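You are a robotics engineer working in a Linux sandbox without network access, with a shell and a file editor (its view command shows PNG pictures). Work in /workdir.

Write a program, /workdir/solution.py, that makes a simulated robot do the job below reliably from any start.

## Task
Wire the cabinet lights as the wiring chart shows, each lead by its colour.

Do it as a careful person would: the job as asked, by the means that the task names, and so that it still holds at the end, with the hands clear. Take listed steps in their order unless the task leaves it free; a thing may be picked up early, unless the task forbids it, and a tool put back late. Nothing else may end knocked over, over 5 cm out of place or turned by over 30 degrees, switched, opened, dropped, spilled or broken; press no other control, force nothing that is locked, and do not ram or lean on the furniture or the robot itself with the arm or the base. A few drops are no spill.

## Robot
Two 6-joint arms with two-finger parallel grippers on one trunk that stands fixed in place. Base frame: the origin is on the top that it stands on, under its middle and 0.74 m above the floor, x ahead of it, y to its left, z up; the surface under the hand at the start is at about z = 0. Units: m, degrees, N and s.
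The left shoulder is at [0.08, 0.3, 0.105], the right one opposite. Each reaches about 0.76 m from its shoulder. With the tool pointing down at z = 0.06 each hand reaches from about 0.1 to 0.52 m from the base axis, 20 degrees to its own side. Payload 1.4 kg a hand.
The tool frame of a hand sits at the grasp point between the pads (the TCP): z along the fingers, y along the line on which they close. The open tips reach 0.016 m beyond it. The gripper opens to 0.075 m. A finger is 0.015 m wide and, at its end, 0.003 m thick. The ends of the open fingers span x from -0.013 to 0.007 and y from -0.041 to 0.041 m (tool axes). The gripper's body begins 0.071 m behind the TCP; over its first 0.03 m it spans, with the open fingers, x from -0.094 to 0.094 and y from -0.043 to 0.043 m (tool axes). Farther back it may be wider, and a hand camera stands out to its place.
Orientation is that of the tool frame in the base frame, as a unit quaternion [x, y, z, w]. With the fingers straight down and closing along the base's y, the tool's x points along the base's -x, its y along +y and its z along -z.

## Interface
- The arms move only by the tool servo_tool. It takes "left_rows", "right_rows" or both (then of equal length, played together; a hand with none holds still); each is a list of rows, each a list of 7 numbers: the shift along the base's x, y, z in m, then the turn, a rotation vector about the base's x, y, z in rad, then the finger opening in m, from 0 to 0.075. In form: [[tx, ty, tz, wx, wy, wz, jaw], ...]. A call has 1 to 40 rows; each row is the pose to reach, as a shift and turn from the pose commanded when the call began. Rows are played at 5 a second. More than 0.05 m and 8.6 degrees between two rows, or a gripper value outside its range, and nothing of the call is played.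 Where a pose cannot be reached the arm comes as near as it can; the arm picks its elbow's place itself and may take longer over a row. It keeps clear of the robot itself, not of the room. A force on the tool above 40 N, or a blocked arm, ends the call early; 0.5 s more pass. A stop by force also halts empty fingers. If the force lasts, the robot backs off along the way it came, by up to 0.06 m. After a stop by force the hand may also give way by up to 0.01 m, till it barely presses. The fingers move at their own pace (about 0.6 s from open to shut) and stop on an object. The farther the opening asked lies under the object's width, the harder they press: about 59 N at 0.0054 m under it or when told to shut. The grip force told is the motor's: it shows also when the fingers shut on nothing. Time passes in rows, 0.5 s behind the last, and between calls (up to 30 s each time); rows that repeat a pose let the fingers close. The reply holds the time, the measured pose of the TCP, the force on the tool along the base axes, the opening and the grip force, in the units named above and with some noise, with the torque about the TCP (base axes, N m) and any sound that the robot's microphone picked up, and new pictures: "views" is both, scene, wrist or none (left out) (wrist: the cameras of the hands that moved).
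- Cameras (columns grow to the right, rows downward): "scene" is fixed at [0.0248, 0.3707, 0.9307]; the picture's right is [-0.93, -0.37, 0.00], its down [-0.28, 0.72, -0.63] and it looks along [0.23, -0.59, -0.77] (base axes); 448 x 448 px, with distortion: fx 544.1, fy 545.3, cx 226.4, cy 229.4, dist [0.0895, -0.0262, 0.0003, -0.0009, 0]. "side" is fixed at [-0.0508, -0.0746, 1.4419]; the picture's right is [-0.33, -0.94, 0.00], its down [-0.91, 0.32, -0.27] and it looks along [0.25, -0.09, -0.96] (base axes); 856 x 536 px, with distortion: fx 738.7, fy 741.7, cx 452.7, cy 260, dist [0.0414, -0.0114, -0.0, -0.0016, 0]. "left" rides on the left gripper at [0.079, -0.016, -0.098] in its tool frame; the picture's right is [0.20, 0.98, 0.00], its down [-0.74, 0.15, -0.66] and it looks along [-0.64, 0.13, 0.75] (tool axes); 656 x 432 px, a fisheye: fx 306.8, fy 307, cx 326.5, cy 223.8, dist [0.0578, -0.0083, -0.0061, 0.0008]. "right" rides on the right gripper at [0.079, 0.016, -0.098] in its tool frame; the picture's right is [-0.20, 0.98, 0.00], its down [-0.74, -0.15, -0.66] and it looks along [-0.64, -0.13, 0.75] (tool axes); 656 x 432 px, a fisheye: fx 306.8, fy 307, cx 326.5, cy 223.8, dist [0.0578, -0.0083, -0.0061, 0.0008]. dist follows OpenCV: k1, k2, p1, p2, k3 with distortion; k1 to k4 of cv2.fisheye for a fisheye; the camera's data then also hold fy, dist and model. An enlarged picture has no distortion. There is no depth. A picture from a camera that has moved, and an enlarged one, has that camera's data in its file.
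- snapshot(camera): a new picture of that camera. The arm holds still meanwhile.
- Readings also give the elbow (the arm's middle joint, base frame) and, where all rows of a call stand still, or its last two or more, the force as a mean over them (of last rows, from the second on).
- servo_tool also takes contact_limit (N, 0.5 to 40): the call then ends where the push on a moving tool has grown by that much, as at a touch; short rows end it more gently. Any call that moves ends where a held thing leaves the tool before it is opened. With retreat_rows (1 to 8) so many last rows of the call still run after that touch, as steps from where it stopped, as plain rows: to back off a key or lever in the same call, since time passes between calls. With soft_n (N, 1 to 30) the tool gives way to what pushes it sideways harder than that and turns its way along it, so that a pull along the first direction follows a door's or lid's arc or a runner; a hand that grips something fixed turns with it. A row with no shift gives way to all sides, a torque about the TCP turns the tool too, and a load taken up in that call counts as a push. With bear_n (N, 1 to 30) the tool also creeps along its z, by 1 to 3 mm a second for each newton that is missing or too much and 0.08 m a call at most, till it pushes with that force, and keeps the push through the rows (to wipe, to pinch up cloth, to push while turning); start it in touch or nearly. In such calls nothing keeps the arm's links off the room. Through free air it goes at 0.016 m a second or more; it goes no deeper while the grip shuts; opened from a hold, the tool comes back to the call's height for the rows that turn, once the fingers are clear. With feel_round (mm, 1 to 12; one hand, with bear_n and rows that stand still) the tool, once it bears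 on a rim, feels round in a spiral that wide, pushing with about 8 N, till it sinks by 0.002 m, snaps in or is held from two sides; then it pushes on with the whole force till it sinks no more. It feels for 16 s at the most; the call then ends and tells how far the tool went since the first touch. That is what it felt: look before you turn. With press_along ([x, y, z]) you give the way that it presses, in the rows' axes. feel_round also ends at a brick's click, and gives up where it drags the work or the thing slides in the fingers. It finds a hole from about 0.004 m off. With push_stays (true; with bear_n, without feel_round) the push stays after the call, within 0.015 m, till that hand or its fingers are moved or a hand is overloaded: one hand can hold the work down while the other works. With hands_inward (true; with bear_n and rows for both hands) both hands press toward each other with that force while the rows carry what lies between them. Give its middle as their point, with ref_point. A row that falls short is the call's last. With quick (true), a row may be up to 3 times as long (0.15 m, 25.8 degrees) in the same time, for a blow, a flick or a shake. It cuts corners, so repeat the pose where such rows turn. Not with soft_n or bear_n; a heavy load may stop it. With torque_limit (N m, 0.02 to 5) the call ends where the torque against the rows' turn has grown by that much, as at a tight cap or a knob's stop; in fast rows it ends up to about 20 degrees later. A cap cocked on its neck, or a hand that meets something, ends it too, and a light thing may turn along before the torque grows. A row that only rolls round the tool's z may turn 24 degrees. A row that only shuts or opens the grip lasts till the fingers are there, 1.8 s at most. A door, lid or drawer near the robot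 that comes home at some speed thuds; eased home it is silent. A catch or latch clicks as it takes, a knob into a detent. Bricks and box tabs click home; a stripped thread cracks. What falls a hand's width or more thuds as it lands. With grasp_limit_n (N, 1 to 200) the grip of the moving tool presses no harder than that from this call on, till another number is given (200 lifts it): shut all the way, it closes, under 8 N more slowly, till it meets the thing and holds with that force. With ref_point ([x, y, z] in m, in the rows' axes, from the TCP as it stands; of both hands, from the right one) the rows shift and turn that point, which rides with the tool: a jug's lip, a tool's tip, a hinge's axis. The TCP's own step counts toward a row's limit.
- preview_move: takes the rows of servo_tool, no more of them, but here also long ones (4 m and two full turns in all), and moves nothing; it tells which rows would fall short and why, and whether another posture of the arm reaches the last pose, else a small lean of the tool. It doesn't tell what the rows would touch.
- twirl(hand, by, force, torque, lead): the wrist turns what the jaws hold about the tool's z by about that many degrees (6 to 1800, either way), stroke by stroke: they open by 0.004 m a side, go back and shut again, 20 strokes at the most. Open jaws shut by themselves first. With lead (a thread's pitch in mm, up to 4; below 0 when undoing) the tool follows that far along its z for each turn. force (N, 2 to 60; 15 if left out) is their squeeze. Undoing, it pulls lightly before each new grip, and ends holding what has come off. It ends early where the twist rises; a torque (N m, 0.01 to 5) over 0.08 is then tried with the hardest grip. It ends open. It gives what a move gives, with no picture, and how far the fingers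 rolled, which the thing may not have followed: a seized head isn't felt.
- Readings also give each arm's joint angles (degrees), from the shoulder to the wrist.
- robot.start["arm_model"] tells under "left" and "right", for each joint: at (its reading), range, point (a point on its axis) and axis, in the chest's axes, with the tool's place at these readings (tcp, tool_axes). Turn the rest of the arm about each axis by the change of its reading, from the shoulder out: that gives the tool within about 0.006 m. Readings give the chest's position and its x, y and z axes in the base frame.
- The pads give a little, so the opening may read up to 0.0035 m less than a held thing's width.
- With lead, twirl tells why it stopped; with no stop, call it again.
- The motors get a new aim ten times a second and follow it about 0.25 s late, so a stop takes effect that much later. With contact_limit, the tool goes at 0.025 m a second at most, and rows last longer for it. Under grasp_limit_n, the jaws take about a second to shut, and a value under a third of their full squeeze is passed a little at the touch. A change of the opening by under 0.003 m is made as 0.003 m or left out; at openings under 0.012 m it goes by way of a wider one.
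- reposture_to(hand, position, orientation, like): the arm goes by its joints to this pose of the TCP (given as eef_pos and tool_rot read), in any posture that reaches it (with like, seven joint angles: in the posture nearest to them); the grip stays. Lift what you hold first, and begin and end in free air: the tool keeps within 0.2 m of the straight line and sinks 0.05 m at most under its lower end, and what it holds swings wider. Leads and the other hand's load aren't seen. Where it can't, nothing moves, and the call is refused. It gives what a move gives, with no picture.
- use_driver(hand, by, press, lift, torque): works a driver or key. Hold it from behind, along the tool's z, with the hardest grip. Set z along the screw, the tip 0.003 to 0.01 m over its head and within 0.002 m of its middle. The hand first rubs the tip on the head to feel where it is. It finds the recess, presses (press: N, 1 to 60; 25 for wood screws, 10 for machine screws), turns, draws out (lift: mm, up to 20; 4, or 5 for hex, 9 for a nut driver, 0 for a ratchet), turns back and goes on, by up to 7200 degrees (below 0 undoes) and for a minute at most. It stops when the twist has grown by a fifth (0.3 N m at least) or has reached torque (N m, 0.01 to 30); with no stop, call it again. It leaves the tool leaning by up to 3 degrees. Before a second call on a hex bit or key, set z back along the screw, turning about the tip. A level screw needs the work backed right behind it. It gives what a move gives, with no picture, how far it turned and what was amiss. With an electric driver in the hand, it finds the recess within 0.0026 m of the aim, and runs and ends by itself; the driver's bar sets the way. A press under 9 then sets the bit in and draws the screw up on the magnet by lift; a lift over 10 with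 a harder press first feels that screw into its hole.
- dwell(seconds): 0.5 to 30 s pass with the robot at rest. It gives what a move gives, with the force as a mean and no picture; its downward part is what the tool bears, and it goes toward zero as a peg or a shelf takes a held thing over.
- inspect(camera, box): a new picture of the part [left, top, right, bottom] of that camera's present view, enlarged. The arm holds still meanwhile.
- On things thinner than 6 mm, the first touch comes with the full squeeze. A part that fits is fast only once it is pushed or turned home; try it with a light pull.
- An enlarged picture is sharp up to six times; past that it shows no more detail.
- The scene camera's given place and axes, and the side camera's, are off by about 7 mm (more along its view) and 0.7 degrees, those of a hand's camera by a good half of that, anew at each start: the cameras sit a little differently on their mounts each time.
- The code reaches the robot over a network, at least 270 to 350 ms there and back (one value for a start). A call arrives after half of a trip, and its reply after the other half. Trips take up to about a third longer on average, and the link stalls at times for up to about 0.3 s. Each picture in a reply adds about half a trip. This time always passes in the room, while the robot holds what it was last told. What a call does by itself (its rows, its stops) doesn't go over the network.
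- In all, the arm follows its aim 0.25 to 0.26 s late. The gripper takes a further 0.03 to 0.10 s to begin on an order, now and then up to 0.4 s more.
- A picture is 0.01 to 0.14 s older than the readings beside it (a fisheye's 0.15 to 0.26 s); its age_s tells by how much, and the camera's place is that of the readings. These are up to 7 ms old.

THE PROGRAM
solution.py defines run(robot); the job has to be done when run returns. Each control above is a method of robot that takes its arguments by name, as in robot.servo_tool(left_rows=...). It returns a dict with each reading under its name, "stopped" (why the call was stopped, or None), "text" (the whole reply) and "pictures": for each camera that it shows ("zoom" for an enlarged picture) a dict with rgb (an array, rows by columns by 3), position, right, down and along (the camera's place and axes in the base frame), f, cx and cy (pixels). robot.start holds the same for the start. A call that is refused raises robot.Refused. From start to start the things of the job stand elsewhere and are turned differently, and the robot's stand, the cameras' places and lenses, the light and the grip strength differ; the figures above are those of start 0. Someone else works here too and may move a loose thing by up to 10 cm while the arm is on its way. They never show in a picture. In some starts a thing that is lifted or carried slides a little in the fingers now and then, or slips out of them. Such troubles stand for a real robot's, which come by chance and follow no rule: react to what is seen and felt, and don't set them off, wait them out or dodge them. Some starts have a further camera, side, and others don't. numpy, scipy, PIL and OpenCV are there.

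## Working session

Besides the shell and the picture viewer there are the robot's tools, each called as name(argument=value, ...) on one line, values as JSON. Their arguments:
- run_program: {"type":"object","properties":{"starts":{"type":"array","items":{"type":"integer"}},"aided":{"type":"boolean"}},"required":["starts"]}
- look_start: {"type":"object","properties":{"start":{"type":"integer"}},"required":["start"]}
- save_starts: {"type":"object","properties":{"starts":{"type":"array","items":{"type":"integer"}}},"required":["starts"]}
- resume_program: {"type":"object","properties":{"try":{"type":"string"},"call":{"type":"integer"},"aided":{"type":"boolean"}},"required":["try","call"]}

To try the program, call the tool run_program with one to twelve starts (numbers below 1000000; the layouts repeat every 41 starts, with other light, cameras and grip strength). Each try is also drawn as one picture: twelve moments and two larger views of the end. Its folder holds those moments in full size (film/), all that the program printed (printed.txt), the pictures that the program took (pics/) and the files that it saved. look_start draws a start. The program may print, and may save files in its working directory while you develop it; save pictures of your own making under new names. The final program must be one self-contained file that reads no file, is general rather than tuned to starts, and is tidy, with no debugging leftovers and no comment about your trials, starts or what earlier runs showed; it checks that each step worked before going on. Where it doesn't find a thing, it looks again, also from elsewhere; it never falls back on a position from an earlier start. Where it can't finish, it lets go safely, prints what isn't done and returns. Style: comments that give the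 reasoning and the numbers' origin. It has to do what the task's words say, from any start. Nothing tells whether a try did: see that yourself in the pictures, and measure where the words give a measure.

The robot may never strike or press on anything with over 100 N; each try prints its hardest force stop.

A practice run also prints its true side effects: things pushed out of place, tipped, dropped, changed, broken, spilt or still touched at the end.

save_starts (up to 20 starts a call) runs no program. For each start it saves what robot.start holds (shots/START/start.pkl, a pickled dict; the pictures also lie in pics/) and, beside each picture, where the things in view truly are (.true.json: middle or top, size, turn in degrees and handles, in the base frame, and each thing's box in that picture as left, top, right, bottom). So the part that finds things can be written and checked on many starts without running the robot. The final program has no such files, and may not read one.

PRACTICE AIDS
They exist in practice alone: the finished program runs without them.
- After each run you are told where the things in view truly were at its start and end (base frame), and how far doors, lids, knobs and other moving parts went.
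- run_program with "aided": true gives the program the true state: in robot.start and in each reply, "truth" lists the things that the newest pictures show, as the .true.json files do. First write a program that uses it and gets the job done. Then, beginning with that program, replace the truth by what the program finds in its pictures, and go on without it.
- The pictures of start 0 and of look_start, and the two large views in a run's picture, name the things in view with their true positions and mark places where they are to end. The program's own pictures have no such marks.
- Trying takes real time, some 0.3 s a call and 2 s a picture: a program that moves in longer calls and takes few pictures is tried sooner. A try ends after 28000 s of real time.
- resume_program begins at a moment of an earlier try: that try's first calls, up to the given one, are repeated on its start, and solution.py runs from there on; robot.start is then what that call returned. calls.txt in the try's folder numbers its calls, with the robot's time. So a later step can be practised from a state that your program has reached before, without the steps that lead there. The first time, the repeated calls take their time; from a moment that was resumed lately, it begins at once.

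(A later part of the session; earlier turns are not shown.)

```bash
cd /workdir && cat parts/p0_head.py parts/p1_geom.py parts/p6_arm.py
```

```text
"""Wire the cabinet lights: plug each lead into the sockets that the chart gives."""
import cv2
import numpy as np
from scipy.ndimage import map_coordinates
from scipy.spatial.transform import Rotation

MM = 0.001
DEG = np.pi / 180
X, Y, Z = np.eye(3)
HANDS = ("left", "right")


# ---------------------------------------------------------------------------
# Poses and cameras
# ---------------------------------------------------------------------------

def rot(vector):
    return cv2.Rodrigues(np.asarray(vector, float))[0]


def rotvec(matrix):
    return Rotation.from_matrix(matrix).as_rotvec()


def unit(v):
    return v / np.maximum(np.linalg.norm(v, axis=-1, keepdims=True), 1e-12)


def dot(a, b):
    return (a * b).sum(-1)


def wrap(angle):
    return (angle + np.pi) % (2 * np.pi) - np.pi


class Pose:
    """A place t and axes R (as columns)."""

    def __init__(self, t, R):
        self.t, self.R = np.asarray(t, float), np.asarray(R, float)

    def __matmul__(self, other):
        return Pose(self.t + self.R @ other.t, self.R @ other.R)

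    def __call__(self, points):
        return np.asarray(points, float) @ self.R.T + self.t

    def inverse(self):
        return Pose(-self.R.T @ self.t, self.R.T)

    def moved(self, step, pivot=None):
        """Shifted by step[:3] and turned by step[3:] about the pivot."""
        pivot = self.t if pivot is None else pivot
        turn = rot(step[3:])
        return Pose(pivot + turn @ (self.t - pivot) + step[:3], turn @ self.R)

    def shifted(self, shift):
        return Pose(self.t + shift, self.R)

    def step_to(self, other):
        return np.r_[other.t - self.t, rotvec(other.R @ self.R.T)]


def tool_axes(heading, lean):
    """Fingers down, leaning forward by lean, with the hand's camera looking along heading."""
    return rot(Z * heading) @ rot(-Y * lean) @ np.diag([-1.0, 1.0, -1.0])


class Picture:
    """A picture with its lens. pose starts as the camera's read place in the base frame."""

    def __init__(self, data):
        self.rgb = data["rgb"]
        axes = np.array([data["right"], data["down"], data["along"]], float).T
        self.pose = Pose(data["position"], Rotation.from_matrix(axes).as_matrix())
        self.f = np.array([data["f"], data.get("fy", data["f"])], float)
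        self.centre = np.array([data["cx"], data["cy"]], float)
        self.fisheye = data.get("model") == "fisheye"
        self.dist = np.array(data["dist"], float) if self.fisheye else None
        # Logarithms make edges independent of exposure; blue against red tells the mat from all else.
        log = np.log(cv2.GaussianBlur(self.rgb.astype(np.float32), (0, 0), 0.7) + 12)
        self.light, self.blue = log.mean(2), log[..., 2] - log[..., 0]
        self.usable = np.zeros(self.rgb.shape[:2], np.uint8)
        self.usable[4:-4, 4:-4] = 1
        if self.fisheye:  # its image circle ends 1.14 f from the middle
            v, u = np.indices(self.usable.shape)
            self.usable[np.hypot(u - self.centre[0], v - self.centre[1]) > 1.11 * self.f[0]] = 0

    def _bend(self, angle):
        k, a2 = self.dist, angle * angle
        return 1 + a2 * (k[0] + a2 * (k[1] + a2 * (k[2] + a2 * k[3])))

    def project(self, points):
        p = (np.asarray(points, float) - self.pose.t) @ self.pose.R
        if self.fisheye:
            r = np.hypot(p[..., 0], p[..., 1]) + 1e-12
            angle = np.minimum(np.arctan2(r, p[..., 2]), 1.5)
            return p[..., :2] * (angle * self._bend(angle) / r)[..., None] * self.f + self.centre
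        return p[..., :2] / np.maximum(p[..., 2:], 1e-3) * self.f + self.centre

    def ray(self, pixels):
        p = (np.asarray(pixels, float) - self.centre) / self.f
        if self.fisheye:
            r = np.linalg.norm(p, axis=-1, keepdims=True) + 1e-12
            angle = r
            for _ in range(10):
                angle = r / self._bend(angle)
            p = np.concatenate([p * np.sin(angle) / r, np.cos(angle)], -1)
        else:
            p = unit(np.concatenate([p, np.ones_like(p[..., :1])], -1))
        return p @ self.pose.R.T

    def sees(self, pixels):
        return sample(self.usable, pixels, order=0) > 0

    def blank_out(self, corners, margin):
        """Marks the convex solid with these corners as unusable, and margin (rad) round it."""
        share = np.linspace(0, 1, 5)[:, None, None, None]
        dense = (corners[:, None] * share + corners[None] * (1 - share)).reshape(-1, 3)
        hull = cv2.convexHull(np.clip(self.project(dense), -4000, 4000).astype(np.int32))
        cv2.fillConvexPoly(self.usable, hull, 0)
        cv2.polylines(self.usable, [hull], True, 0, int(2 * margin * self.f[0]) + 1)


def sample(image, pixels, order=1):
    return map_coordinates(image, [pixels[..., 1], pixels[..., 0]], order=order, mode="constant")


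def normals(picture, points, along, outward):
    """Pixels of outline points, and there the unit directions along and out of the outline."""
    pixels = picture.project(points)
    tangent = unit(picture.project(points + 1e-4 * along) - pixels)
    normal = tangent[..., ::-1] * [1, -1]
    side = np.sign(dot(picture.project(points + 1e-4 * outward) - pixels, normal))
    return pixels, tangent, normal * side[..., None]


def slopes(image, pixels, tangent, normal, offsets):
    """The image's rise over 1.5 px across an outline, at these offsets from it."""
    across = np.r_[offsets[0] - 0.75 + 0.5 * np.arange(len(offsets) + 3)]
    line = pixels[:, None] + across[None, :, None] * normal[:, None]
    profile = sum(sample(image, line + k * tangent[:, None]) for k in (-1, 0, 1)) / 3
    return profile[:, 3:] - profile[:, :-3]


def peaks(response, offsets):
    """Per row, the offset and the height of the highest true peak."""
    inner = response[:, 1:-1]
    inner = np.where((inner >= response[:, :-2]) & (inner >= response[:, 2:]), inner, 0)
    row, column = np.arange(len(response)), inner.argmax(1) + 1
    before, height, after = (response[row, column + k] for k in (-1, 0, 1))
    shift = 0.25 * (before - after) / np.minimum(before - 2 * height + after, -1e-9)
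    return offsets[column] + np.clip(shift, -0.25, 0.25), inner.max(1)



# ---------------------------------------------------------------------------
# Moving and looking
# ---------------------------------------------------------------------------

class Setback(Exception):
    """A step that did not work. The job lets go, takes stock and goes on."""


def heading_of(pose):
    """Where the hand faces: at right angles to the line on which the fingers close."""
    return np.arctan2(-pose.R[0, 1], pose.R[1, 1])


class Arm:
    """One arm. Poses given to it and by it are true ones in the rail's frame."""

    # Each joint is a spring with friction. The stiffness (N m/rad) is the read torque over the
    # joint's lag; the slack is a little less than the lag that it keeps at the end of a free move.
    STIFFNESS = np.array([240, 240, 240, 20, 10, 10])
    SLACK = np.array([0.05, 0.23, 0.2, 0.45, 0.4, 0.45]) * DEG

    def __init__(self, robot, calibration, hand):
        self.robot, self.calibration, self.hand = robot, calibration, hand
        self.chain = calibration.chains[hand]
        self.note(robot.start)
        self.aim = self.read  # the pose last commanded, from which rows count
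        self.jaw = self.opening
        self.play = np.zeros(6)  # what the last look showed beyond the calibration

    def note(self, reply):
        self.read = read_pose(reply, self.hand)
        self.angles = np.array(reply[self.hand + "_joint angles"])[Chain.JOINTS] * DEG
        self.opening = reply[self.hand + "_grip_width"]

    def pose(self):
        return self.calibration.true_pose(self.hand, self.read, self.angles)[0].moved(self.play)

    def shoulder(self):
        return self.calibration.rail().inverse()(self.chain.points[0])

    def reaches(self, *targets, spare=4 * DEG):
        """Whether the poses are in reach, with every joint that far from its stops."""
        angles = None
        for target in targets:
            _, angles, reached = self.calibration.reading_for(self.hand, target, angles)
            if not reached or min((angles - self.chain.low).min(), (self.chain.high - angles).min()) < spare:
                return False
        return True

    def stays_clear(self, *targets):
        """Whether the robot would go through these poses: it also knows where it is in its own way."""
        goals = [self.calibration.reading_for(self.hand, target)[0] for target in targets]
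        rows = [[*map(float, self.aim.step_to(goal)), self.jaw] for goal in goals]
        reply = self.robot.preview_move(**{self.hand + "_rows": rows})
        if "every row is in reach" not in reply["text"]: print("  preview", reply["text"][:300])  #D
        return "every row is in reach" in reply["text"]

    def play_rows(self, steps):
        """Plays steps (shift and turn from the commanded pose, base frame) as rows; gives the reply's text."""
        reply = self.robot.servo_tool(**{self.hand + "_rows": [[*map(float, step), self.jaw] for step in steps]})
        self.note(reply)
        self.aim = self.read if reply["stopped"] else self.aim.moved(steps[-1])
        extra = [l for l in reply["text"].split("\n") if not l.startswith(("time", "left", "right", "chest"))]  #D
        if extra: print("  text", self.robot.n, " | ".join(extra)[:300])  #D
        if reply["stopped"]:
            raise Setback(f"the {self.hand} arm was stopped: {reply['stopped']}")
        return reply["text"]

    def move(self, *targets, pace=0.035):
        """Goes through the poses on straight lines, easing into and out of each leg; pace is m a row."""
        poses, last, angles = [], self.aim, self.angles
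        for target in targets:
            goal, angles, _ = self.calibration.reading_for(self.hand, target, angles)
            # The heading turns the way that the wrist allows: never past the robot's own shoulder.
            before, after = (self.facing(pose) for pose in (last, goal))
            tilt = rotvec(rot(Z * (before - after)) @ goal.R @ last.R.T)
            turn = abs(after - before) + np.linalg.norm(tilt)
            rows = int(np.ceil(1.25 * max(np.linalg.norm(goal.t - last.t) / pace, turn / (6 * DEG)) + 0.5))
            for share in np.arange(1, rows + 1) / rows:
                share -= 0.25 * np.sin(2 * np.pi * share) / (2 * np.pi)
                R = rot(Z * (after - before) * share) @ rot(tilt * share) @ last.R
                poses.append(Pose(last.t + share * (goal.t - last.t), R))
            last = goal
        self.play = np.zeros(6)
        poses.append(last)  # a row at rest, so that a picture taken next is not of the way there
        while poses:
            steps = [self.aim.step_to(pose) for pose in poses[:40]]
            far = [i for i, step in enumerate(steps) if np.linalg.norm(step[3:]) > 2.5]  # no half turn in one call
            steps = steps[:far[0]] if far else steps
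            self.play_rows(steps)
            poses = poses[len(steps):]
        if np.linalg.norm(self.read.t - last.t) > 0.02:
            self.aim = self.read
            raise Setback(f"the {self.hand} arm did not get there")

    def facing(self, read):
        """A reading's heading, within half a turn of the way from the shoulder to it."""
        outward = np.arctan2(*(read.t - self.chain.points[0])[1::-1])
        return outward + wrap(heading_of(read) - outward)

    def guide(self, *targets, push=np.zeros(3), point=np.zeros(3), rows=2):
        """Goes through near poses while pushing (N) with a point of the tool; gives the reply's text.

        Each joint is told to go past its goal by its slack and by what it will yield under the
        push. Pushing by a plain shift would instead bend the soft wrist back and tilt the hand.
        """
        rail, here, steps = self.calibration.rail().R, self.pose(), [np.zeros(6)]
        angles = self.chain.solve(self.read, self.angles)[0]
        tool, _, jacobian = self.chain.forward(angles)
        load = jacobian.T @ np.r_[rail @ push, np.cross(tool.R @ point, rail @ push)]
        last = angles
        for target in targets:
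            goal = self.chain.solve(tool.moved((here.step_to(target).reshape(2, 3) @ rail.T).ravel()), last)[0]
            told = goal + np.clip(3 * (goal - last), -self.SLACK, self.SLACK) + load / self.STIFFNESS
            begin, end = steps[-1], self.aim.step_to(self.read.moved(tool.step_to(self.chain.forward(told)[0])))
            count = int(max(rows, np.linalg.norm((end - begin)[:3]) / 0.01, np.linalg.norm((end - begin)[3:]) / 0.07))
            steps += [begin + (end - begin) * (i + 1) / count for i in range(count)]
            last = goal
        return self.play_rows(steps[1:] + steps[-1:])

    def settle(self, target, point, within):
        """Brings a point of the tool to where it is at the near target; a small turn is left as it is."""
        for _ in range(4):
            pose = self.pose()
            shift, turn = target(point) - pose(point), pose.step_to(target)[3:]
            turn = turn * (np.linalg.norm(turn) > 1.2 * DEG)
            if np.linalg.norm(shift) < within and not turn.any():
                break
            self.guide(pose.moved(np.r_[shift, turn], pose(point)), rows=1 + int(np.linalg.norm(shift) / (3 * MM)))
        print("  settle", _, mm(target(point) - self.pose()(point)), dg(self.pose().step_to(target)[3:]))  #D

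    def set_jaw(self, opening):
        self.jaw = opening
        self.play_rows([np.zeros(6)])

    def take(self, about=None, size=None):
        """A new picture: the whole view, or size pixels of it round a point in the tool's frame, enlarged."""
        if about is None:
            picture = Picture(self.robot.snapshot(camera=self.hand)["pictures"][self.hand])
        else:
            wide = Picture(self.robot.start["pictures"][self.hand])
            wide.pose = self.calibration.mount(self.hand)
            limit = np.array(wide.rgb.shape[1::-1]) - size / 2
            middle = np.clip(wide.project(about), size / 2, limit)
            box = [int(round(v)) for v in (*(middle - size / 2), *(middle + size / 2))]
            picture = Picture(self.robot.inspect(camera=self.hand, box=box)["pictures"]["zoom"])
        self.read = picture.pose @ self.calibration.mounts[self.hand].inverse()
        picture.n = self.robot.n  #D
        return picture

    def locate(self, *pictures):
        """Places pictures from this pose by the rail in them, and learns from it. True if the rail was seen."""
        calibration = self.calibration
        tool, effect = calibration.true_pose(self.hand, self.read, self.angles)
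        camera = tool @ calibration.mount(self.hand)
        part = calibration.part[self.hand].start + 12
        margin = 0.015 + 12 * np.sqrt(calibration.spread[part + 1, part + 1])  # wider while the mount is unsure
        for picture in pictures:
            picture.pose = camera
            blank_out_hand(picture, tool, self.opening, margin)
        prior = effect @ calibration.spread @ effect.T + np.diag(calibration.PLAY ** 2)
        step, posterior, agreement = fit_outline(RAIL, pictures, camera, tool.t, prior)
        # True fits agree with 0.65 to 0.95 of the outline; fits on the wrong edges stay under 0.45.
        seen = agreement > 0.5 and step @ np.linalg.solve(prior, step) < 60
        self.play = np.zeros(6)
        if seen:
            calibration.learn(effect, prior, step, posterior)
            camera = camera.moved(step, tool.t)
            self.play = self.pose().step_to(camera @ calibration.mount(self.hand).inverse())
        print("  locate", self.robot.n, self.hand, seen, round(agreement, 2), round(step @ np.linalg.solve(prior, step), 1), mm(self.play[:3]))  #D
        for picture in pictures:
            picture.pose = camera
        return seen
```

```bash
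cd /workdir && cat parts/p7_job.py
```

```text
# ---------------------------------------------------------------------------
# Grips
# ---------------------------------------------------------------------------

JAW = 0.028  # 8 mm clear on each side of a plug
CARRY_HEIGHT = 0.07  # of a plug; the units and the plugs in them end at 0.045
# A leaning hand reaches farther and keeps its broad fingers off the units; an upright one sees the plug better.
LEANS = np.array([22, 30, 16, 36]) * DEG
FINGER_WIDTH, FINGER_SLOPE, GRIP_DEPTH = 13 * MM, 42 * DEG, 5 * MM  # the tips end 1 mm above the mat


def plugging_grip(lean):
    """The tool in the plug's frame: as far forward as leaves the fingers 2.5 mm off the unit at the end."""
    rise = (UNIT_TOP - SOCKET_HEIGHT) * MM + GRIP_DEPTH - FINGER_WIDTH * np.sin(lean)
    corner = -2.5 * MM - FINGER_WIDTH * np.cos(lean) - rise * np.tan(FINGER_SLOPE - lean)
    R = tool_axes(0, lean)
    return Pose(corner * X - GRIP_DEPTH * Z - R @ FINGER_TIP, R)


def carrying_grip(lean, turn, place=PLUG_MIDDLE[0]):
    """The tool in the plug's frame, facing its way (turn 0) or against it, at this place along it."""
    R = tool_axes(turn, lean)
    return Pose((place - np.cos(turn) * FINGER_WIDTH / 2) * X - GRIP_DEPTH * Z - R @ FINGER_TIP, R)


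def centred(grip):
    """The grip that closing fingers make of this one: they push the plug to their middle and square it."""
    R = rot(Z * -np.arctan(np.tan(heading_of(grip)))) @ grip.R
    return Pose(grip(FINGER_TIP) * [1, 0, 1] - R @ FINGER_TIP, R)


def seated(socket, gap=0.0):
    """A plug's pose at a socket, this far out."""
    return Pose(socket_place(socket) - gap * X, np.eye(3))


def at_height(plug, height):
    return Pose([*plug.t[:2], height], plug.R)


def lying(middle, heading):
    R = rot(Z * heading)
    return Pose(np.r_[middle[:2], PLUG_RADIUS] - R @ PLUG_MIDDLE, R)


def over_mat(socket, grip):
    """Where to hold a plug before its socket so that the hand's camera sees all of it against the mat."""
    sight = PLUG_TIP - grip(CAMERA_PLACE)
    return seated(socket, SOCKET_HEIGHT * MM * sight[0] / -sight[2] + 0.025)


CAMERA_PLACE = np.array([0.079, 0, -0.098])


# ---------------------------------------------------------------------------
# The job
# ---------------------------------------------------------------------------

class Job:
    def __init__(self, robot):
        self.robot = robot
        self.calibration = Calibration(robot.start)
        self.arms = [Arm(robot, self.calibration, hand) for hand in HANDS]
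        self.working = list(self.arms)  # the arms that are not parked
        self.unchecked = list(self.arms)  # the arms whose camera has not yet been set by its fingertips
        self.wiring = {}  # socket: colour
        self.done = set()
        self.views = []  # of the table, since anything on it was last moved
        self.last_seen = {}  # colour: where its loose plugs were
        self.failures = []  # the places of plugs at which a step went wrong, with the arm and the grip

    # -- Looking ------------------------------------------------------------

    def find_rail(self):
        pictures = [Picture(self.robot.start["pictures"][hand]) for hand in HANDS]
        for arm, picture in zip(self.arms, pictures):
            blank_out_hand(picture, arm.read, arm.opening, 0.04)
        self.calibration.state[:3] = search_rail(pictures)[0]
        return any([arm.locate(picture) for arm, picture in zip(self.arms, pictures)])

    def park(self, arm):
        side = np.sign(arm.chain.points[0][1])
        arm.move(self.calibration.rail().inverse() @ Pose([0.3, 0.34 * side, 0.17], tool_axes(10 * DEG * side, 5 * DEG)))

    def use(self, arm):
        """Gets the other arm out of this one's way."""
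        for other in self.working:
            if other is not arm:
                self.park(other)
        self.working = [arm]

    def look_down(self, spot):
        """Looks at a spot from above; gives the arm that did, or None if neither can."""
        spot = np.r_[spot[:2], 0]
        for height, lean, share in ((0.23, 0, 0), (0.23, 0, 0.5), (0.23, 10, 0.5), (0.2, 0, 0.5), (0.2, 10, 1),
                                    (0.2, 20, 1), (0.2, 30, 1), (0.23, -15, 1)):
            for arm in sorted(self.arms, key=lambda arm: np.linalg.norm(arm.shoulder() - spot)):
                R = tool_axes(share * np.arctan2(*(spot - arm.shoulder())[1::-1]), lean * DEG)
                sight = R @ rot(-Y * 18 * DEG) @ Z  # the middle of the part of the picture that the fingers leave free
                pose = Pose(spot + sight * height / sight[2] - R @ CAMERA_PLACE, R)
                if arm.reaches(pose, spare=2 * DEG):
                    self.use(arm)
                    arm.jaw = 0.075
                    arm.move(pose)
                    if arm in self.unchecked and self.calibration.learn_fingertips(
                            arm.hand, arm.take(FINGER_TIP, 220), arm.opening):
                        self.unchecked.remove(arm)
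                    return arm
        return None

    def view_table(self, picture):
        for socket in self.done:
            picture.blank_out(seated(socket)(np.r_[PlugModel.BODY[::4], PlugModel.SLEEVE[::4]]), 0.01)
        self.views.append(TableView(picture))
        for colour in COLOURS:
            if self.loose(colour):
                self.last_seen[colour] = np.mean([plug.t for plug in self.loose(colour)], 0)
        return self.views[-1]

    def loose(self, colour):
        """The loose plugs of a colour in the present views: the best ones, as many as there can be."""
        found = sorted((pair for view in self.views for pair in view.plugs[colour]), key=lambda pair: -pair[0])
        found = [plug for k, (_, plug) in enumerate(found) if not any(overlap(plug, other) for _, other in found[:k])]
        return found[:len(self.open_sockets(colour))]

    def open_sockets(self, colour):
        return [socket for socket in self.wiring if self.wiring[socket] == colour and socket not in self.done]

    def survey(self, colour):
        """Looks for a lead's loose plugs: where they were, then along the rail, then farther out."""
        last = self.last_seen.get(colour, np.zeros(3))
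        near = [(-0.17, y) for y in (0.3, 0.1, -0.1, -0.3)]
        far = [(-0.07, y) for y in (0.4, 0.2, 0, -0.2, -0.4)] + [(-0.17, 0.5), (-0.17, -0.5)] + [(-0.3, y) for y in (0.3, 0, -0.3)]
        spots = [last] * (colour in self.last_seen) + [spot for spots in (near, far) for spot in
                                                       sorted(spots, key=lambda spot: np.linalg.norm(spot - last[:2]))]
        for count, spot in enumerate(spots):
            if len(self.loose(colour)) == len(self.open_sockets(colour)) or (self.loose(colour) and count > 2):
                break
            arm = self.look_down(spot)
            if arm:
                picture = arm.take()
                arm.locate(picture)
                self.view_table(picture)
                note(self, "survey", arm, [picture])  #D
        return self.loose(colour)

    def clutter(self, points):
        """The share of these places on the table that no present view shows to be bare mat."""
        bare = [view.read(view.bare, points) for view in self.views]
        return 1 - np.max(bare, 0).mean(-1)

    # -- Choosing -----------------------------------------------------------

    def ways_in(self, plug, socket):
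        """The arms and grips that take a plug from where it lies into the socket, best first."""
        for lean in LEANS:
            grip = plugging_grip(lean)
            for arm in sorted(self.arms, key=lambda arm: np.linalg.norm(arm.shoulder() - socket_place(socket))):
                if (arm.reaches(seated(socket, -0.01) @ grip, over_mat(socket, grip) @ grip)
                        and arm.reaches(plug @ grip, at_height(plug, CARRY_HEIGHT) @ grip)):
                    yield arm, grip

    def can_take(self, arm, plug, grip):
        tried = sum(other is arm and overlap(plug, place) and np.allclose(grip.R, used.R)
                    for other, place, used in self.failures)
        if tried >= 2:
            return False
        self.use(arm)
        return arm.stays_clear(at_height(plug, CARRY_HEIGHT) @ grip, plug @ grip)

    def advance(self, colour):
        """One step with a lead: a plug into its socket, or to a place from which that can be done."""
        plugs, sockets = self.survey(colour), self.open_sockets(colour)
        if not plugs:
            raise Setback(f"no loose {colour} plug is to be seen")

        def cost(pair):
            """The other plug is dragged along the less, the nearer it lies to the socket."""
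            return sum(np.linalg.norm(other.t - socket_place(pair[1])) for other in plugs if other is not pair[0])

        pairs = sorted(((plug, socket) for plug in plugs for socket in sockets), key=cost)
        print("plugs", colour, [(mm(p.t[:2]), dg(np.arctan2(p.R[1, 0], p.R[0, 0]))) for p in plugs])  #D
        for plug, socket in pairs:
            for arm, grip in self.ways_in(plug, socket):
                if self.can_take(arm, plug, grip):
                    print("plug in", colour, mm(plug.t[:2]), socket, arm.hand, dg(np.arcsin(grip.R[0, 2])))  #D
                    return self.plug_in(arm, colour, plug, grip, socket)
        for plug, socket in pairs:
            for arm, grip, place in self.ways_aside(plug, socket):
                if self.can_take(arm, plug, grip):
                    print("relay", colour, mm(plug.t[:2]), arm.hand, dg(heading_of(grip)), dg(np.arcsin(grip.R[0, 2])), mm(place.t[:2]), dg(np.arctan2(place.R[1, 0], place.R[0, 0])))  #D
                    return self.lay_aside(arm, colour, plug, grip, place)
        raise Setback(f"no hand reaches a {colour} plug")

    def ways_aside(self, plug, socket):
        """Arms, grips and bare places to which a plug can be moved and from which it can be plugged in."""
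        target = socket_place(socket)
        places = [lying((x, target[1] + y), heading * DEG) for x in (-0.06, -0.1, -0.14, -0.18)
                  for y in np.arange(-0.21, 0.22, 0.03) for heading in (0, -25, 25, -50, 50, -75, 75)]
        room = np.c_[zone(range(-40, 21, 3), range(-21, 22, 3)), np.zeros(315)]
        places.sort(key=lambda place: 2 * self.clutter(place(room)) + np.linalg.norm(place.t - target)
                    + 0.1 * abs(place.R[1, 0]))
        takers = [(arm, carrying_grip(lean * DEG, turn)) for turn in (0, np.pi) for lean in (10, 0, 22, 35, -12)
                  for arm in self.arms]
        takers = [(arm, grip) for arm, grip in takers if arm.reaches(plug @ grip, at_height(plug, CARRY_HEIGHT) @ grip)]
        for arm, grip in takers:
            for place in places[:200]:
                if arm.reaches(place @ grip, at_height(place, CARRY_HEIGHT) @ grip) and any(self.ways_in(place, socket)):
                    yield arm, grip, place
                    break

    # -- Handling -----------------------------------------------------------

    def pick(self, arm, colour, plug, grip):
        """Takes a plug off the table; gives the grip as it turned out."""
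        self.failures.append((arm, plug, grip))
        arm.jaw = JAW
        arm.move(at_height(plug, CARRY_HEIGHT) @ grip, plug.shifted(0.03 * Z) @ grip)
        picture = arm.take()
        arm.locate(picture)
        self.views = []
        found = [near for _, near in self.view_table(picture).plugs[colour] if overlap(near, plug)]
        note(self, "hover", arm, [picture], colour, plug)  #D
        if not found or found[0].R[:, 0] @ plug.R[:, 0] < 0.9:
            raise Setback(f"the {colour} plug no longer lies there")
        plug, agreement = fit_plug(colour, [picture], found[0], [4 * MM, 2 * MM, 0.5 * MM, 1e-4, 1 * DEG, 4 * DEG])
        print("  hover", round(agreement, 2), mm(plug.t - found[0].t))  #D
        plug = lying(plug(PLUG_MIDDLE), np.arctan2(plug.R[1, 0], plug.R[0, 0]))

        arm.move(plug.shifted(4 * MM * Z) @ grip, pace=0.012)
        pictures = [arm.take(), arm.take(grip.inverse()(PLUG_MIDDLE), 170)]
        arm.locate(*pictures)
        before = plug  #D
        plug, agreement = fit_plug(colour, pictures[::-1], plug, [2 * MM, 2 * MM, 0.7 * MM, 1e-4, 1 * DEG, 3 * DEG])
        print("  low", round(agreement, 2), mm((before.inverse() @ plug).t), dg(before.step_to(plug)[3:]))  #D
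        note(self, "low", arm, pictures, colour, plug)  #D
        if agreement < 0.4:
            raise Setback(f"the {colour} plug is not between the fingers")
        arm.settle(plug @ grip, FINGER_TIP, 0.7 * MM)
        self.views = []
        arm.set_jaw(0.0)
        print("  shut", arm.opening)  #D
        if not 0.009 < arm.opening < 0.0128:  # 12 mm, less what the pads give
            raise Setback(f"the fingers did not shut on the {colour} plug alone")
        self.failures.pop()
        return centred(plug.inverse() @ arm.pose())

    def lay_aside(self, arm, colour, plug, grip, place):
        grip = self.pick(arm, colour, plug, grip)
        arm.move(at_height(arm.pose() @ grip.inverse(), CARRY_HEIGHT) @ grip, at_height(place, CARRY_HEIGHT) @ grip,
                 place.shifted(2 * MM * Z) @ grip, pace=0.025)
        self.last_seen[colour] = place.t
        self.let_go(arm)

    def let_go(self, arm):
        arm.set_jaw(JAW)
        pose = arm.pose()
        if pose.t[2] < 0.08:
            arm.move(Pose([*pose.t[:2] - 0.01 * X[:2], 0.09], pose.R), pace=0.02)

    def look_in_hand(self, arm, colour, grip):
        """The grip as it is now: a plug can slide and tip between the pads, but not shift or turn across them."""
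        picture = arm.take(grip.inverse()(PLUG_MIDDLE), 130)
        tool = arm.pose()
        picture.pose = tool @ self.calibration.mount(arm.hand)
        blank_out_hand(picture, tool, arm.opening + 1 * MM, 0.003)
        plug, agreement = fit_plug(colour, [picture], tool @ grip.inverse(),
                                   [2.5 * MM, 0.4 * MM, 0.6 * MM, 1e-4, 4 * DEG, 0.7 * DEG])
        change = grip @ tool.inverse() @ plug
        print("  held", picture.n, round(agreement, 2), mm(change(PLUG_TIP) - PLUG_TIP), mm(change(PLUG_MIDDLE) - PLUG_MIDDLE), dg(rotvec(change.R)))  #D
        note(self, "held", arm, [picture], colour, plug, tool @ grip.inverse())  #D
        return plug.inverse() @ tool if agreement > 0.5 else grip

    def plug_in(self, arm, colour, plug, grip, socket):
        grip = self.pick(arm, colour, plug, grip)
        ready = over_mat(socket, grip)
        arm.move(at_height(arm.pose() @ grip.inverse(), CARRY_HEIGHT) @ grip, at_height(ready, CARRY_HEIGHT) @ grip,
                 pace=0.025)
        for rise in np.array([0, 1.5, -1.5, 3, -3]) * MM:
            arm.move(ready @ grip, pace=0.015)
            grip = self.look_in_hand(arm, colour, grip)
            if self.start_in(arm, grip, socket, rise):
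                break
        else:
            raise Setback(f"the {colour} plug does not find {socket}")
        self.press_home(arm, grip, socket)
        self.let_go(arm)
        self.check(socket)

    def start_in(self, arm, grip, socket, rise):
        """Sets a held plug's tip into the socket's mouth. True if it has gone in a part of the way."""
        tip = grip.inverse()(PLUG_TIP)
        arm.move(seated(socket, BARREL_LENGTH + 6 * MM).shifted(rise * Z) @ grip, pace=0.015)
        pictures = [arm.take(), arm.take(tip, 220)]
        arm.locate(*pictures)
        note(self, "near", arm, pictures, self.wiring[socket], arm.pose() @ grip.inverse())  #D
        arm.settle(seated(socket, BARREL_LENGTH + 1.5 * MM).shifted(rise * Z) @ grip, tip, 0.4 * MM)
        line = arm.pose()
        line = line.shifted(-X * line(tip)[0])  # the hand with the tip at the unit's face

        def push(force, *sideways):
            depth = max(arm.pose()(tip)[0], 0) + 1 * MM
            text = arm.guide(*[line.shifted([depth, y, 0]) for y in sideways or [0]], push=force * X, point=tip, rows=3)
            print("  push", self.robot.n, force, sideways, mm(arm.pose()(tip) - socket_place(socket)), dg(line.step_to(arm.pose())[3:]), held_truth(self, socket))  #D
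            return arm.pose()(tip)[0]

        for sweep in (0, 4 * MM):
            if sweep:
                push(5, sweep, -sweep, 0)
            light = push(4)
            push(8)
            if push(12) - light > 3.2 * MM:
                self.line = line
                return True
        push(0)
        return False

    def press_home(self, arm, grip, socket):
        tip, line = grip.inverse()(PLUG_TIP), self.line
        for force in range(15, 34, 3):
            depth = arm.pose()(tip)[0] + 1 * MM
            text = arm.guide(line.shifted([depth, 0, 0]), push=force * X, point=tip, rows=3)
            print("  ramp", self.robot.n, force, mm(arm.pose()(tip) - socket_place(socket)), dg(line.step_to(arm.pose())[3:]), held_truth(self, socket))  #D
            if "snap" in text:
                break
        depth = arm.pose()(tip)[0] - 0.2 * MM * force
        arm.guide(line.shifted([depth, 0, 0]), rows=4)
        print("  relax", self.robot.n, mm(arm.pose()(tip) - socket_place(socket)), dg(line.step_to(arm.pose())[3:]), held_truth(self, socket))  #D

    def check(self, socket):
        """Looks from above whether the plug sits in its socket."""
        colour = self.wiring[socket]
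        arm = self.look_down(socket_place(socket) - 0.07 * X)
        pictures = [arm.take(), arm.take(arm.pose().inverse()(seated(socket)(PLUG_MIDDLE)), 140)]
        arm.locate(*pictures)
        plug, agreement = fit_plug(colour, pictures[::-1], seated(socket), [3 * MM, 0.5 * MM, 0.4 * MM, 1e-4, 2 * DEG, 2 * DEG], PLUG_TIP)
        print("  check", self.robot.n, socket, round(agreement, 2), mm(plug.t - socket_place(socket)), dg(rotvec(plug.R)), held_truth(self, socket))  #D
        note(self, "check", arm, pictures, colour, plug)  #D
        if agreement > 0.3:
            self.done.add(socket)
        self.view_table(pictures[0])

    def run(self):
        self.find_rail()
        self.wiring = dict(zip(SOCKETS, np.repeat(["grey", "black", "white", "red"], 2)))
        for colour in ("black", "grey", "red", "white"):
            for _ in range(6):
                if not self.open_sockets(colour):
                    break
                try:
                    self.advance(colour)
                except Setback as setback:
                    print("SETBACK", self.robot.n, setback)  #D
                    self.views = []
                    for arm in self.working:
                        self.let_go(arm)
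        for arm in self.working:
            self.park(arm)
```

```bash
cd /workdir && cat parts/p2a_calib.py parts/p2b_fit.py parts/p3_rail.py
```

```text
# ---------------------------------------------------------------------------
# The arms, and where they truly are
# ---------------------------------------------------------------------------

class Chain:
    """One arm's kinematics, from robot.start["arm_model"], in the base frame."""

    JOINTS = [0, 1, 3, 4, 5, 6]  # the third of the seven listed joints is fixed

    def __init__(self, start, hand):
        model = start["arm_model"][hand]
        chest = Pose(start["chest position"], np.array(start["chest axes"]).T)
        self.rest = np.array(model["at"])[self.JOINTS] * DEG
        self.low, self.high = np.array(model["range"])[self.JOINTS].T * DEG
        self.points = chest(np.array(model["point"])[self.JOINTS])
        self.axes = unit(np.array(model["axis"])[self.JOINTS] @ chest.R.T)
        self.tool = chest @ Pose(model["tcp"], Rotation.from_matrix(np.array(model["tool_axes"]).T).as_matrix())

    def forward(self, angles):
        """The tool's pose, the joints' places, and the tool's shift and turn per joint angle."""
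        link, points, axes = Pose(np.zeros(3), np.eye(3)), [], []
        for point, axis, turn in zip(self.points, self.axes, angles - self.rest):
            points.append(link(point))
            axes.append(link.R @ axis)
            R = rot(axis * turn)
            link = link @ Pose(point - R @ point, R)
        tool, points, axes = link @ self.tool, np.array(points), np.array(axes)
        return tool, points, np.r_[np.cross(axes, tool.t - points).T, axes.T]

    def solve(self, pose, angles=None):
        """Joint angles for a pose, and whether they reach it."""
        angles = self.rest if angles is None else angles
        weight = np.array([1, 1, 1, 0.2, 0.2, 0.2])  # a radian counts as a hand's length
        for _ in range(40):
            tool, _, jacobian = self.forward(angles)
            miss, jacobian = weight * tool.step_to(pose), weight[:, None] * jacobian
            if np.linalg.norm(miss) < 0.3 * MM:
                return angles, True
            step = np.linalg.solve(jacobian.T @ jacobian + 1e-4 * np.eye(6), jacobian.T @ miss)
            angles = np.clip(angles + step * min(1, 0.4 / np.abs(step).max()), self.low, self.high)
        return angles, False

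    def weight_torques(self, tool, points, jacobian):
        """Rough gravity torques; the links are taken as about a kilogram each."""
        middles = (points[1] + points[2]) / 2, (points[2] + points[3]) / 2, (points[5] + tool.t) / 2
        torques = np.zeros(6)
        for last, middle in zip((2, 3, 6), middles):
            torques[:last] += dot(jacobian[3:, :last].T, np.cross(middle - points[:last], -11 * Z))
        return torques


class Calibration:
    """A Kalman filter that turns motor readings into true poses in the rail's frame.

    Its state is the rail's place (x, y, turn) and, for each arm, six joint offsets, six
    joint sags per N m, and the shift and turn of the camera on its mount.
    """

    SPREAD = np.r_[[2 * DEG] * 6, [0.1 * DEG] * 3, [0.8 * DEG] * 3, [3.5 * MM] * 3, [0.4 * DEG] * 3]
    # What no such model foretells, the play of the joints: the scatter of its residuals on the rail.
    PLAY = np.array([0.7 * MM] * 3 + [0.3 * DEG] * 3)

    def __init__(self, start):
        self.chains = {hand: Chain(start, hand) for hand in HANDS}
        self.part = {hand: slice(3 + 18 * i, 21 + 18 * i) for i, hand in enumerate(HANDS)}
        self.mounts = {hand: read_pose(start, hand).inverse() @ Picture(start["pictures"][hand]).pose
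                       for hand in HANDS}
        self.state = np.zeros(39)
        self.spread = np.diag(np.r_[20 * MM, 20 * MM, 3 * DEG, self.SPREAD, self.SPREAD] ** 2)

    def rail(self):
        """The rail's frame in the base frame."""
        return Pose([*self.state[:2], 0], rot(Z * self.state[2]))

    def mount(self, hand):
        """The camera in the tool's frame."""
        return self.mounts[hand].moved(self.state[self.part[hand]][12:])

    def true_pose(self, hand, read, angles):
        """The tool in the rail's frame, and how its camera moves with the filter's state."""
        chain, errors = self.chains[hand], self.state[self.part[hand]]
        ideal, points, jacobian = chain.forward(angles)
        torques = chain.weight_torques(ideal, points, jacobian)
        bent = chain.forward(angles + errors[:6] + errors[6:12] * torques)[0]
        to_rail = self.rail().inverse()
        tool = to_rail @ read.moved(ideal.step_to(bent))

        joints = np.r_[to_rail.R @ jacobian[:3], to_rail.R @ jacobian[3:]]
        lever = -tool.R @ self.mounts[hand].t
        mount = np.block([[tool.R, np.cross(tool.R.T, lever).T], [np.zeros((3, 3)), tool.R]])
        effect = np.zeros((6, 39))
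        effect[:3, :2] = -to_rail.R[:, :2]
        effect[:, 2] = np.r_[-np.cross(Z, tool.t), -Z]
        effect[:, self.part[hand]] = np.c_[joints, joints * torques, mount]
        return tool, effect

    def reading_for(self, hand, target, angles=None):
        """The reading that puts the tool truly at target, its joint angles, and whether it is in reach."""
        rail = self.rail()
        read = goal = rail @ target
        for _ in range(2):
            angles, reached = self.chains[hand].solve(read, angles)
            read = read.moved((rail @ self.true_pose(hand, read, angles)[0]).step_to(goal))
        return read, angles, reached

    def learn(self, effect, prior, found, posterior):
        """Takes in that a quantity with this prior spread turned out to be found +- posterior."""
        gain = self.spread @ effect.T @ np.linalg.inv(prior)
        self.state = self.state + gain @ found
        self.spread = self.spread - gain @ (prior - posterior) @ gain.T

    def learn_fingertips(self, hand, picture, opening):
        """Corrects the camera's place on the hand by where the two fingertips show."""
        picture.pose = self.mount(hand)
        tips = np.array([FINGER_TIP + side * Y * (opening / 2 + FINGER_END) for side in (-1, 1)])
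        found = [find_fingertip(picture, tip) for tip in tips]
        if any(pixel is None for pixel in found):
            return False
        expected = picture.project(tips)
        effect = np.zeros((4, 39))
        for k in range(6):
            picture.pose = self.mount(hand).moved(1e-4 * np.eye(6)[k])
            effect[:, self.part[hand].start + 12 + k] = (picture.project(tips) - expected).ravel() / 1e-4
        noise = (0.002 * picture.f[0]) ** 2 * np.eye(4)  # 0.3 mm at the tips
        known = effect @ self.spread @ effect.T
        miss = (np.array(found) - expected).ravel()
        if miss @ np.linalg.solve(known + noise, miss) > 30:
            return False
        self.learn(effect, known + noise, miss, np.zeros((4, 4)))
        return True


def read_pose(reply, hand):
    return Pose(reply[hand + "_eef_pos"], Rotation.from_quat(reply[hand + "_tool_rot"]).as_matrix())


# The finger, in the tool's frame, as its own camera and the other hand's show it. The near corner
# of its tip is the point that stands out in a picture; its far edge slopes away at 42 degrees.
FINGER_TIP = np.array([7, 0, 16]) * MM
FINGER_END = 2.2 * MM  # from the pad's face to the middle of the rounded end
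FINGER_PARTS = [np.array(corners) * MM for corners in (
    [(7, 0, 16), (7, 3.3, 16), (-6, 0, 16), (-6, 3.3, 16), (7, 0, -6), (7, 6.5, -6), (-26, 0, -6)],
    [(7, 0, -6), (7, 6.5, -6), (-26, 0, -6), (7, 0, -75), (7, 26, -50), (7, 26, -75), (-68, 0, -50)])]
PALM = np.array([(x, y, z) for x in (8, 20) for y in (-48, 48) for z in (-64, -125)]) * MM


def find_fingertip(picture, tip):
    """The outermost pixel of the dark finger near where its tip is expected, against a lighter ground."""
    pixel = picture.project(tip)
    outward = unit(picture.project(tip + MM * Z) - pixel)
    reach = 0.09 * picture.f[0]  # 12 mm at the tips: over three times the mount's error
    v, u = np.indices(picture.light.shape)
    near = np.hypot(u - pixel[0], v - pixel[1]) < reach
    finger, ground = np.percentile(picture.light[near], [4, 70])
    if ground < finger + 0.35:
        return None
    dark = (near & (picture.light < (finger + ground) / 2)
            & (picture.blue < np.percentile(picture.blue[near], 70) - 0.1))
    count, labels, stats, _ = cv2.connectedComponentsWithStats(dark.astype(np.uint8))
    if count < 2:
        return None
    pixels = np.argwhere(labels == 1 + stats[1:, cv2.CC_STAT_AREA].argmax())[:, ::-1]
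    height = pixels @ outward
    cap = pixels[height > height.max() - 0.002 * picture.f[0] - 0.5].mean(0)
    cap = cap + outward * (height.max() - cap @ outward)
    return cap if np.linalg.norm(cap - pixel) < 0.85 * reach else None


def blank_out_hand(picture, tool, opening, margin):
    for side in (-1, 1):
        for part in FINGER_PARTS:
            picture.blank_out(tool((part + Y * opening / 2) * [1, side, 1]), margin)
    picture.blank_out(tool(PALM), margin)



# ---------------------------------------------------------------------------
# Fitting a thing's outline to pictures
# ---------------------------------------------------------------------------
# The camera's pose is given, and corrected, in the frame of the thing.

EDGE_FULL = 0.15  # a rise of the logarithm over 1.5 px that counts as a clear edge


def pixel_motion(picture, points, pivot):
    """How the points' pixels move as the camera shifts and turns about the pivot: n x 2 x 6."""
    pixels = picture.project(points)
    steps = [-1e-5 * axis for axis in np.eye(3)] + [-1e-5 * np.cross(axis, points - pivot) for axis in np.eye(3)]
    return np.stack([(picture.project(points + step) - pixels) / 1e-5 for step in steps], -1)


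def outline_guesses(model, picture, pivot, prior, random):
    """A few camera corrections that lay the model's outline on edges, searched over the prior's whole range."""
    points, along, out, contrast = model.outline(picture)
    if len(points) < 20:
        return []
    pixels, _, normal = normals(picture, points, along, out)
    motion = pixel_motion(picture, points, pivot)
    root = np.linalg.cholesky(prior)
    reach = np.median(np.linalg.norm(motion @ root, axis=(1, 2)))
    guesses, width = np.zeros((1, 6)), 1.3
    for blur in [b for b in (7, 4.5, 3, 2) if b < reach]:
        trials = guesses[random.integers(len(guesses), size=2500)] + width * random.normal(size=(2500, 6))
        moved = (pixels + np.einsum("nij,kj->kni", motion @ root, trials)).astype(np.float32)
        rise = 0
        for channel, image in enumerate((picture.light, picture.blue)):
            smooth = cv2.GaussianBlur(image, (0, 0), blur)
            for axis in (0, 1):
                slope = cv2.Sobel(smooth, cv2.CV_32F, 1 - axis, axis, scale=blur / 8) * picture.usable
                rise = rise + cv2.remap(slope, moved, None, cv2.INTER_NEAREST) * contrast[:, channel] * normal[:, axis]
        score = np.tanh(rise / 0.2).sum(1) - 0.5 * dot(trials, trials)
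        guesses, width = trials[np.argsort(-score)[:40]], min(0.6 * width, blur / reach)
    return [root @ guess for guess in guesses[:40:10]]


def settle_outline(model, pictures, start, pivot, prior, step, reaches):
    """Refines a camera correction on the nearest edges; gives it, its spread and the outline's agreement."""
    stiffness = np.linalg.inv(prior)
    for reach in reaches:
        rows, misses, weights, expected = [], [], [], 0
        for picture in pictures:
            picture.pose = start.moved(step, pivot)
            points, along, out, contrast = model.outline(picture)
            if not len(points):
                continue
            pixels, tangent, normal = normals(picture, points, along, out)
            scale = 1 if picture.fisheye else 2  # an enlarged picture's edges are wider
            offsets = np.arange(-reach * scale, reach * scale + 0.1, 0.5)
            offset, height = peaks(contrast[:, :1] * slopes(picture.light, pixels, tangent, normal, offsets)
                                   + contrast[:, 1:] * slopes(picture.blue, pixels, tangent, normal, offsets), offsets)
            rows.append(np.einsum("ni,nij->nj", normal, pixel_motion(picture, points, pivot)) / scale)
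            misses.append(offset / scale)
            weights.append(np.where(height > 0.25 * EDGE_FULL, np.minimum(height / EDGE_FULL, 1), 0))
            expected += len(points)
        if expected < 20:
            return step, prior, 0.0
        rows, misses, weights = map(np.concatenate, (rows, misses, weights))
        change, noise = np.zeros(6), max(0.3 * reach, 0.6)
        for _ in range(6):
            trust = weights / (noise ** 2 + 3 * (misses - rows @ change) ** 2)
            information = rows.T @ (rows * trust[:, None]) + stiffness
            change = np.linalg.solve(information, rows.T @ (trust * misses) - stiffness @ step)
        step = step + change
    agreement = (weights * (np.abs(misses - rows @ change) < 0.8)).sum() / expected
    return step, np.linalg.inv(information), agreement


def fit_outline(model, pictures, start, pivot, prior):
    """The correction of the camera's pose that the model in its pictures asks for; searched in the first."""
    for picture in pictures:
        picture.pose = start
    guesses = outline_guesses(model, pictures[0], pivot, prior, np.random.default_rng(0))
    fits = [settle_outline(model, pictures[:1], start, pivot, prior, guess, (6, 4, 3, 2))
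            for guess in [np.zeros(6)] + [guess for guess in guesses if guess.any()]]
    step = max(fits, key=lambda fit: fit[2] - 0.002 * fit[0] @ np.linalg.solve(prior, fit[0]))[0]
    return settle_outline(model, pictures, start, pivot, prior, step, (3, 2, 1.5))

# ---------------------------------------------------------------------------
# The rail
# ---------------------------------------------------------------------------
# Its frame: the origin is on the table under the middle of the row of sockets, x goes into the
# sockets, y to the left, z up. The sizes (mm) come from fitting this model to hand pictures of it.

BOARD_FRONT, BOARD_BACK, BOARD_END, BOARD_TOP = 2.3, 100.4, 430, 15.2
UNIT_TOP, SOCKET_HEIGHT, SOCKET_RADIUS = 43.3, 29.5, 2.8
# left end, right end, depth, rounding, finish
UNITS = [(410, 340.2, 70.5, 2.3, "metal"), (300, 150, 56, 3.3, "white"), (109.4, 9.6, 56, 3.3, "dark"),
         (-30.4, -229.6, 56.2, 2.3, "metal"), (-270, -399.5, 56.2, 2.3, "metal")]
DIFFUSERS = [(-38.2, -221.8), (-277.8, -391.9)]  # the bars' white strips: x from 24 to 50.2
SOCKETS = {"SPOT IN": 375, "DRIVER A": 264.5, "DRIVER B": 184.4, "DIMMER IN": 85.5, "DIMMER OUT": 33.6,
           "LONG BAR IN": -60.3, "LONG BAR LINK": -200, "SHORT BAR IN": -335}
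# How lightness and blueness rise on crossing an outline outward.
CONTRASTS = {"board": (-0.5, 1.0), "metal": (1.0, -1.0), "dark": (1.0, 0.0), "bright": (-1.0, 0.0)}


def socket_place(name):
    return np.array([0, SOCKETS[name], SOCKET_HEIGHT]) * MM


class RailModel:
    """Points on the edges of the rail that can show as outlines."""

    def __init__(self):
        rows = []

        def edge(start, end, faces, kind, rounding=0.0, gap=5.0):
            start, end = np.array(start, float), np.array(end, float)
            count = max(2, round(np.linalg.norm(end - start) / gap))
            for share in (np.arange(count) + 0.5) / count:
                rows.append([*(start + share * (end - start)), *unit(end - start), *faces[0], *faces[1],
                             rounding, *CONTRASTS[kind]])

        def circle(middle, radius, axis, count, kind):
            for angle in np.arange(count) * 2 * np.pi / count:
                out = rot(axis * angle) @ Y
                rows.append([*(middle + radius * out), *np.cross(axis, out), *out, *out, 0, *CONTRASTS[kind]])

        front, back, end, top = BOARD_FRONT, BOARD_BACK, BOARD_END, BOARD_TOP
        edge((front, end, 0), (front, -end, 0), (-X, -Z), "board", gap=7)
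        edge((back, end, top), (back, -end, top), (X, Z), "board", gap=10)
        for side in (1, -1):
            edge((front, side * end, top), (back, side * end, top), (side * Y, Z), "board")
            edge((front, side * end, 0), (back, side * end, 0), (side * Y, -Z), "board")
            edge((front, side * end, 0), (front, side * end, top), (side * Y, -X), "board", gap=3)
        for left, right, depth, r, finish in UNITS:
            if finish == "white":  # too like the board to give an outline
                continue
            left, right, near, far, low, high = left - r, right + r, 0.7 + r, depth - r, 15.7 + r, UNIT_TOP - r
            edge((near, left, low), (near, right, low), (-X, -Z), finish, r)
            edge((far, left, high), (far, right, high), (X, Z), finish, r)
            for y, out in ((left, Y), (right, -Y)):
                edge((near, y, low), (near, y, high), (out, -X), finish, r, gap=3)
                edge((far, y, low), (far, y, high), (out, X), finish, r)
                edge((near, y, high), (far, y, high), (out, Z), finish, r)
                edge((near, y, low), (far, y, low), (out, -Z), finish, r)
        for left, right in DIFFUSERS:
            for x, out in ((24, -X), (50.2, X)):
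                edge((x, left, 44.6), (x, right, 44.6), (out, out), "bright")
            for y, out in ((left, Y), (right, -Y)):
                edge((24, y, 44.6), (50.2, y, 44.6), (out, out), "bright", gap=4)
        circle(np.array([44.1, SOCKETS["SPOT IN"], 44.6]), 21.1, Z, 28, "bright")  # the spot's lens
        for y in SOCKETS.values():
            circle(np.array([0, y, SOCKET_HEIGHT]), SOCKET_RADIUS, X, 12, "dark")
        rows = np.array(rows)
        self.points, self.along = rows[:, :3] * MM, rows[:, 3:6]
        self.faces, self.rounding, self.contrast = (rows[:, 6:9], rows[:, 9:12]), rows[:, 12:13] * MM, rows[:, 13:]

    def outline(self, picture):
        """The outline points that the picture should show: places, directions, outward normals, contrasts."""
        eye = picture.pose.t
        out = unit(np.cross(self.along, self.points - eye))
        out *= np.sign(dot(out, self.faces[0] + self.faces[1]))[:, None]
        points = self.points + self.rounding * out
        shown = (dot(out, self.faces[0]) > -0.02) & (dot(out, self.faces[1]) > -0.02)
        shown &= (np.linalg.norm(points - eye, axis=1) < 0.45) & picture.sees(picture.project(points))
        for left, right, depth, _, _ in UNITS:  # hidden behind a unit, taken a little smaller for its rounding
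            box = np.array([[1.8, right + 1.3, BOARD_TOP], [depth - 1.3, left - 1.3, UNIT_TOP - 1.3]]) * MM
            cuts = (box[:, None] - points) / (eye - points + 1e-12)
            enter, leave = cuts.min(0).max(1), cuts.max(0).min(1)
            shown &= ~((leave > enter) & (enter > 0.03))
        return points[shown], self.along[shown], out[shown], self.contrast[shown]


RAIL = RailModel()


def mat_blueness(picture):
    """The mat is the one large blue thing; this is its blueness under the camera's colour cast."""
    blue = picture.blue[(picture.usable > 0) & (picture.blue > 0.1)]
    return float(np.median(blue)) if len(blue) > 500 else 0.4


def search_rail(pictures):
    """The rail's rough x, y and turn in the base frame, from pictures placed in that frame, best first.

    The pictures are laid flat at the units' half height and matched, at every turn, with a pale
    board that has a dark dimmer on it and mat before it and at its ends.
    """
    cell = 5 * MM
    xs, ys = np.arange(0.0, 0.9, cell), np.arange(-0.9, 0.9, cell)
    ground = np.stack(np.broadcast_arrays(xs[:, None], ys[None], 0.03), -1)
    mat, pale, dark = np.zeros((3, len(xs), len(ys)), np.float32)
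    for picture in pictures:
        pixels = picture.project(ground)
        seen = picture.sees(pixels) & (np.linalg.norm(ground - picture.pose.t, axis=-1) < 0.5)
        level = mat_blueness(picture)
        blue = sample(picture.blue, pixels) - level
        light = sample(picture.light, pixels) - np.median(picture.light[picture.blue > level - 0.1])
        plain = seen & (blue < -0.2) & (blue > -0.8)
        mat += seen * np.where(blue > -0.2, 1, -1)
        pale += seen * np.where(plain & (light > -0.5), 1, -1)
        dark += seen * np.where(plain & (light < -0.5), 1, -0.3)
    found = []
    offsets = np.stack(np.broadcast_arrays(np.arange(-95, 96)[:, None], np.arange(-95, 96)[None], 0), -1) * cell
    for turn in np.arange(-60, 61, 3) * DEG:
        x, y = np.moveaxis(offsets @ rot(Z * turn) / MM, -1, 0)[:2]
        dimmer = (x > 0) & (x < 60) & (y > UNITS[2][1]) & (y < UNITS[2][0])
        board = (x > 0) & (x < BOARD_BACK) & (np.abs(y) < BOARD_END)
        around = (x > -50) & (x < BOARD_BACK) & (np.abs(y) < BOARD_END + 40) & ~board
        score = sum(cv2.filter2D(layer, -1, weight.astype(np.float32), borderType=cv2.BORDER_CONSTANT)
                    for layer, weight in ((mat, around), (pale, 0.5 * (board & ~dimmer)), (dark, 2.0 * dimmer)))
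        i, j = np.unravel_index(score.argmax(), score.shape)
        found.append((score[i, j], xs[i], ys[j], turn))
    return [np.array(place[1:]) for place in sorted(found, reverse=True)]
```

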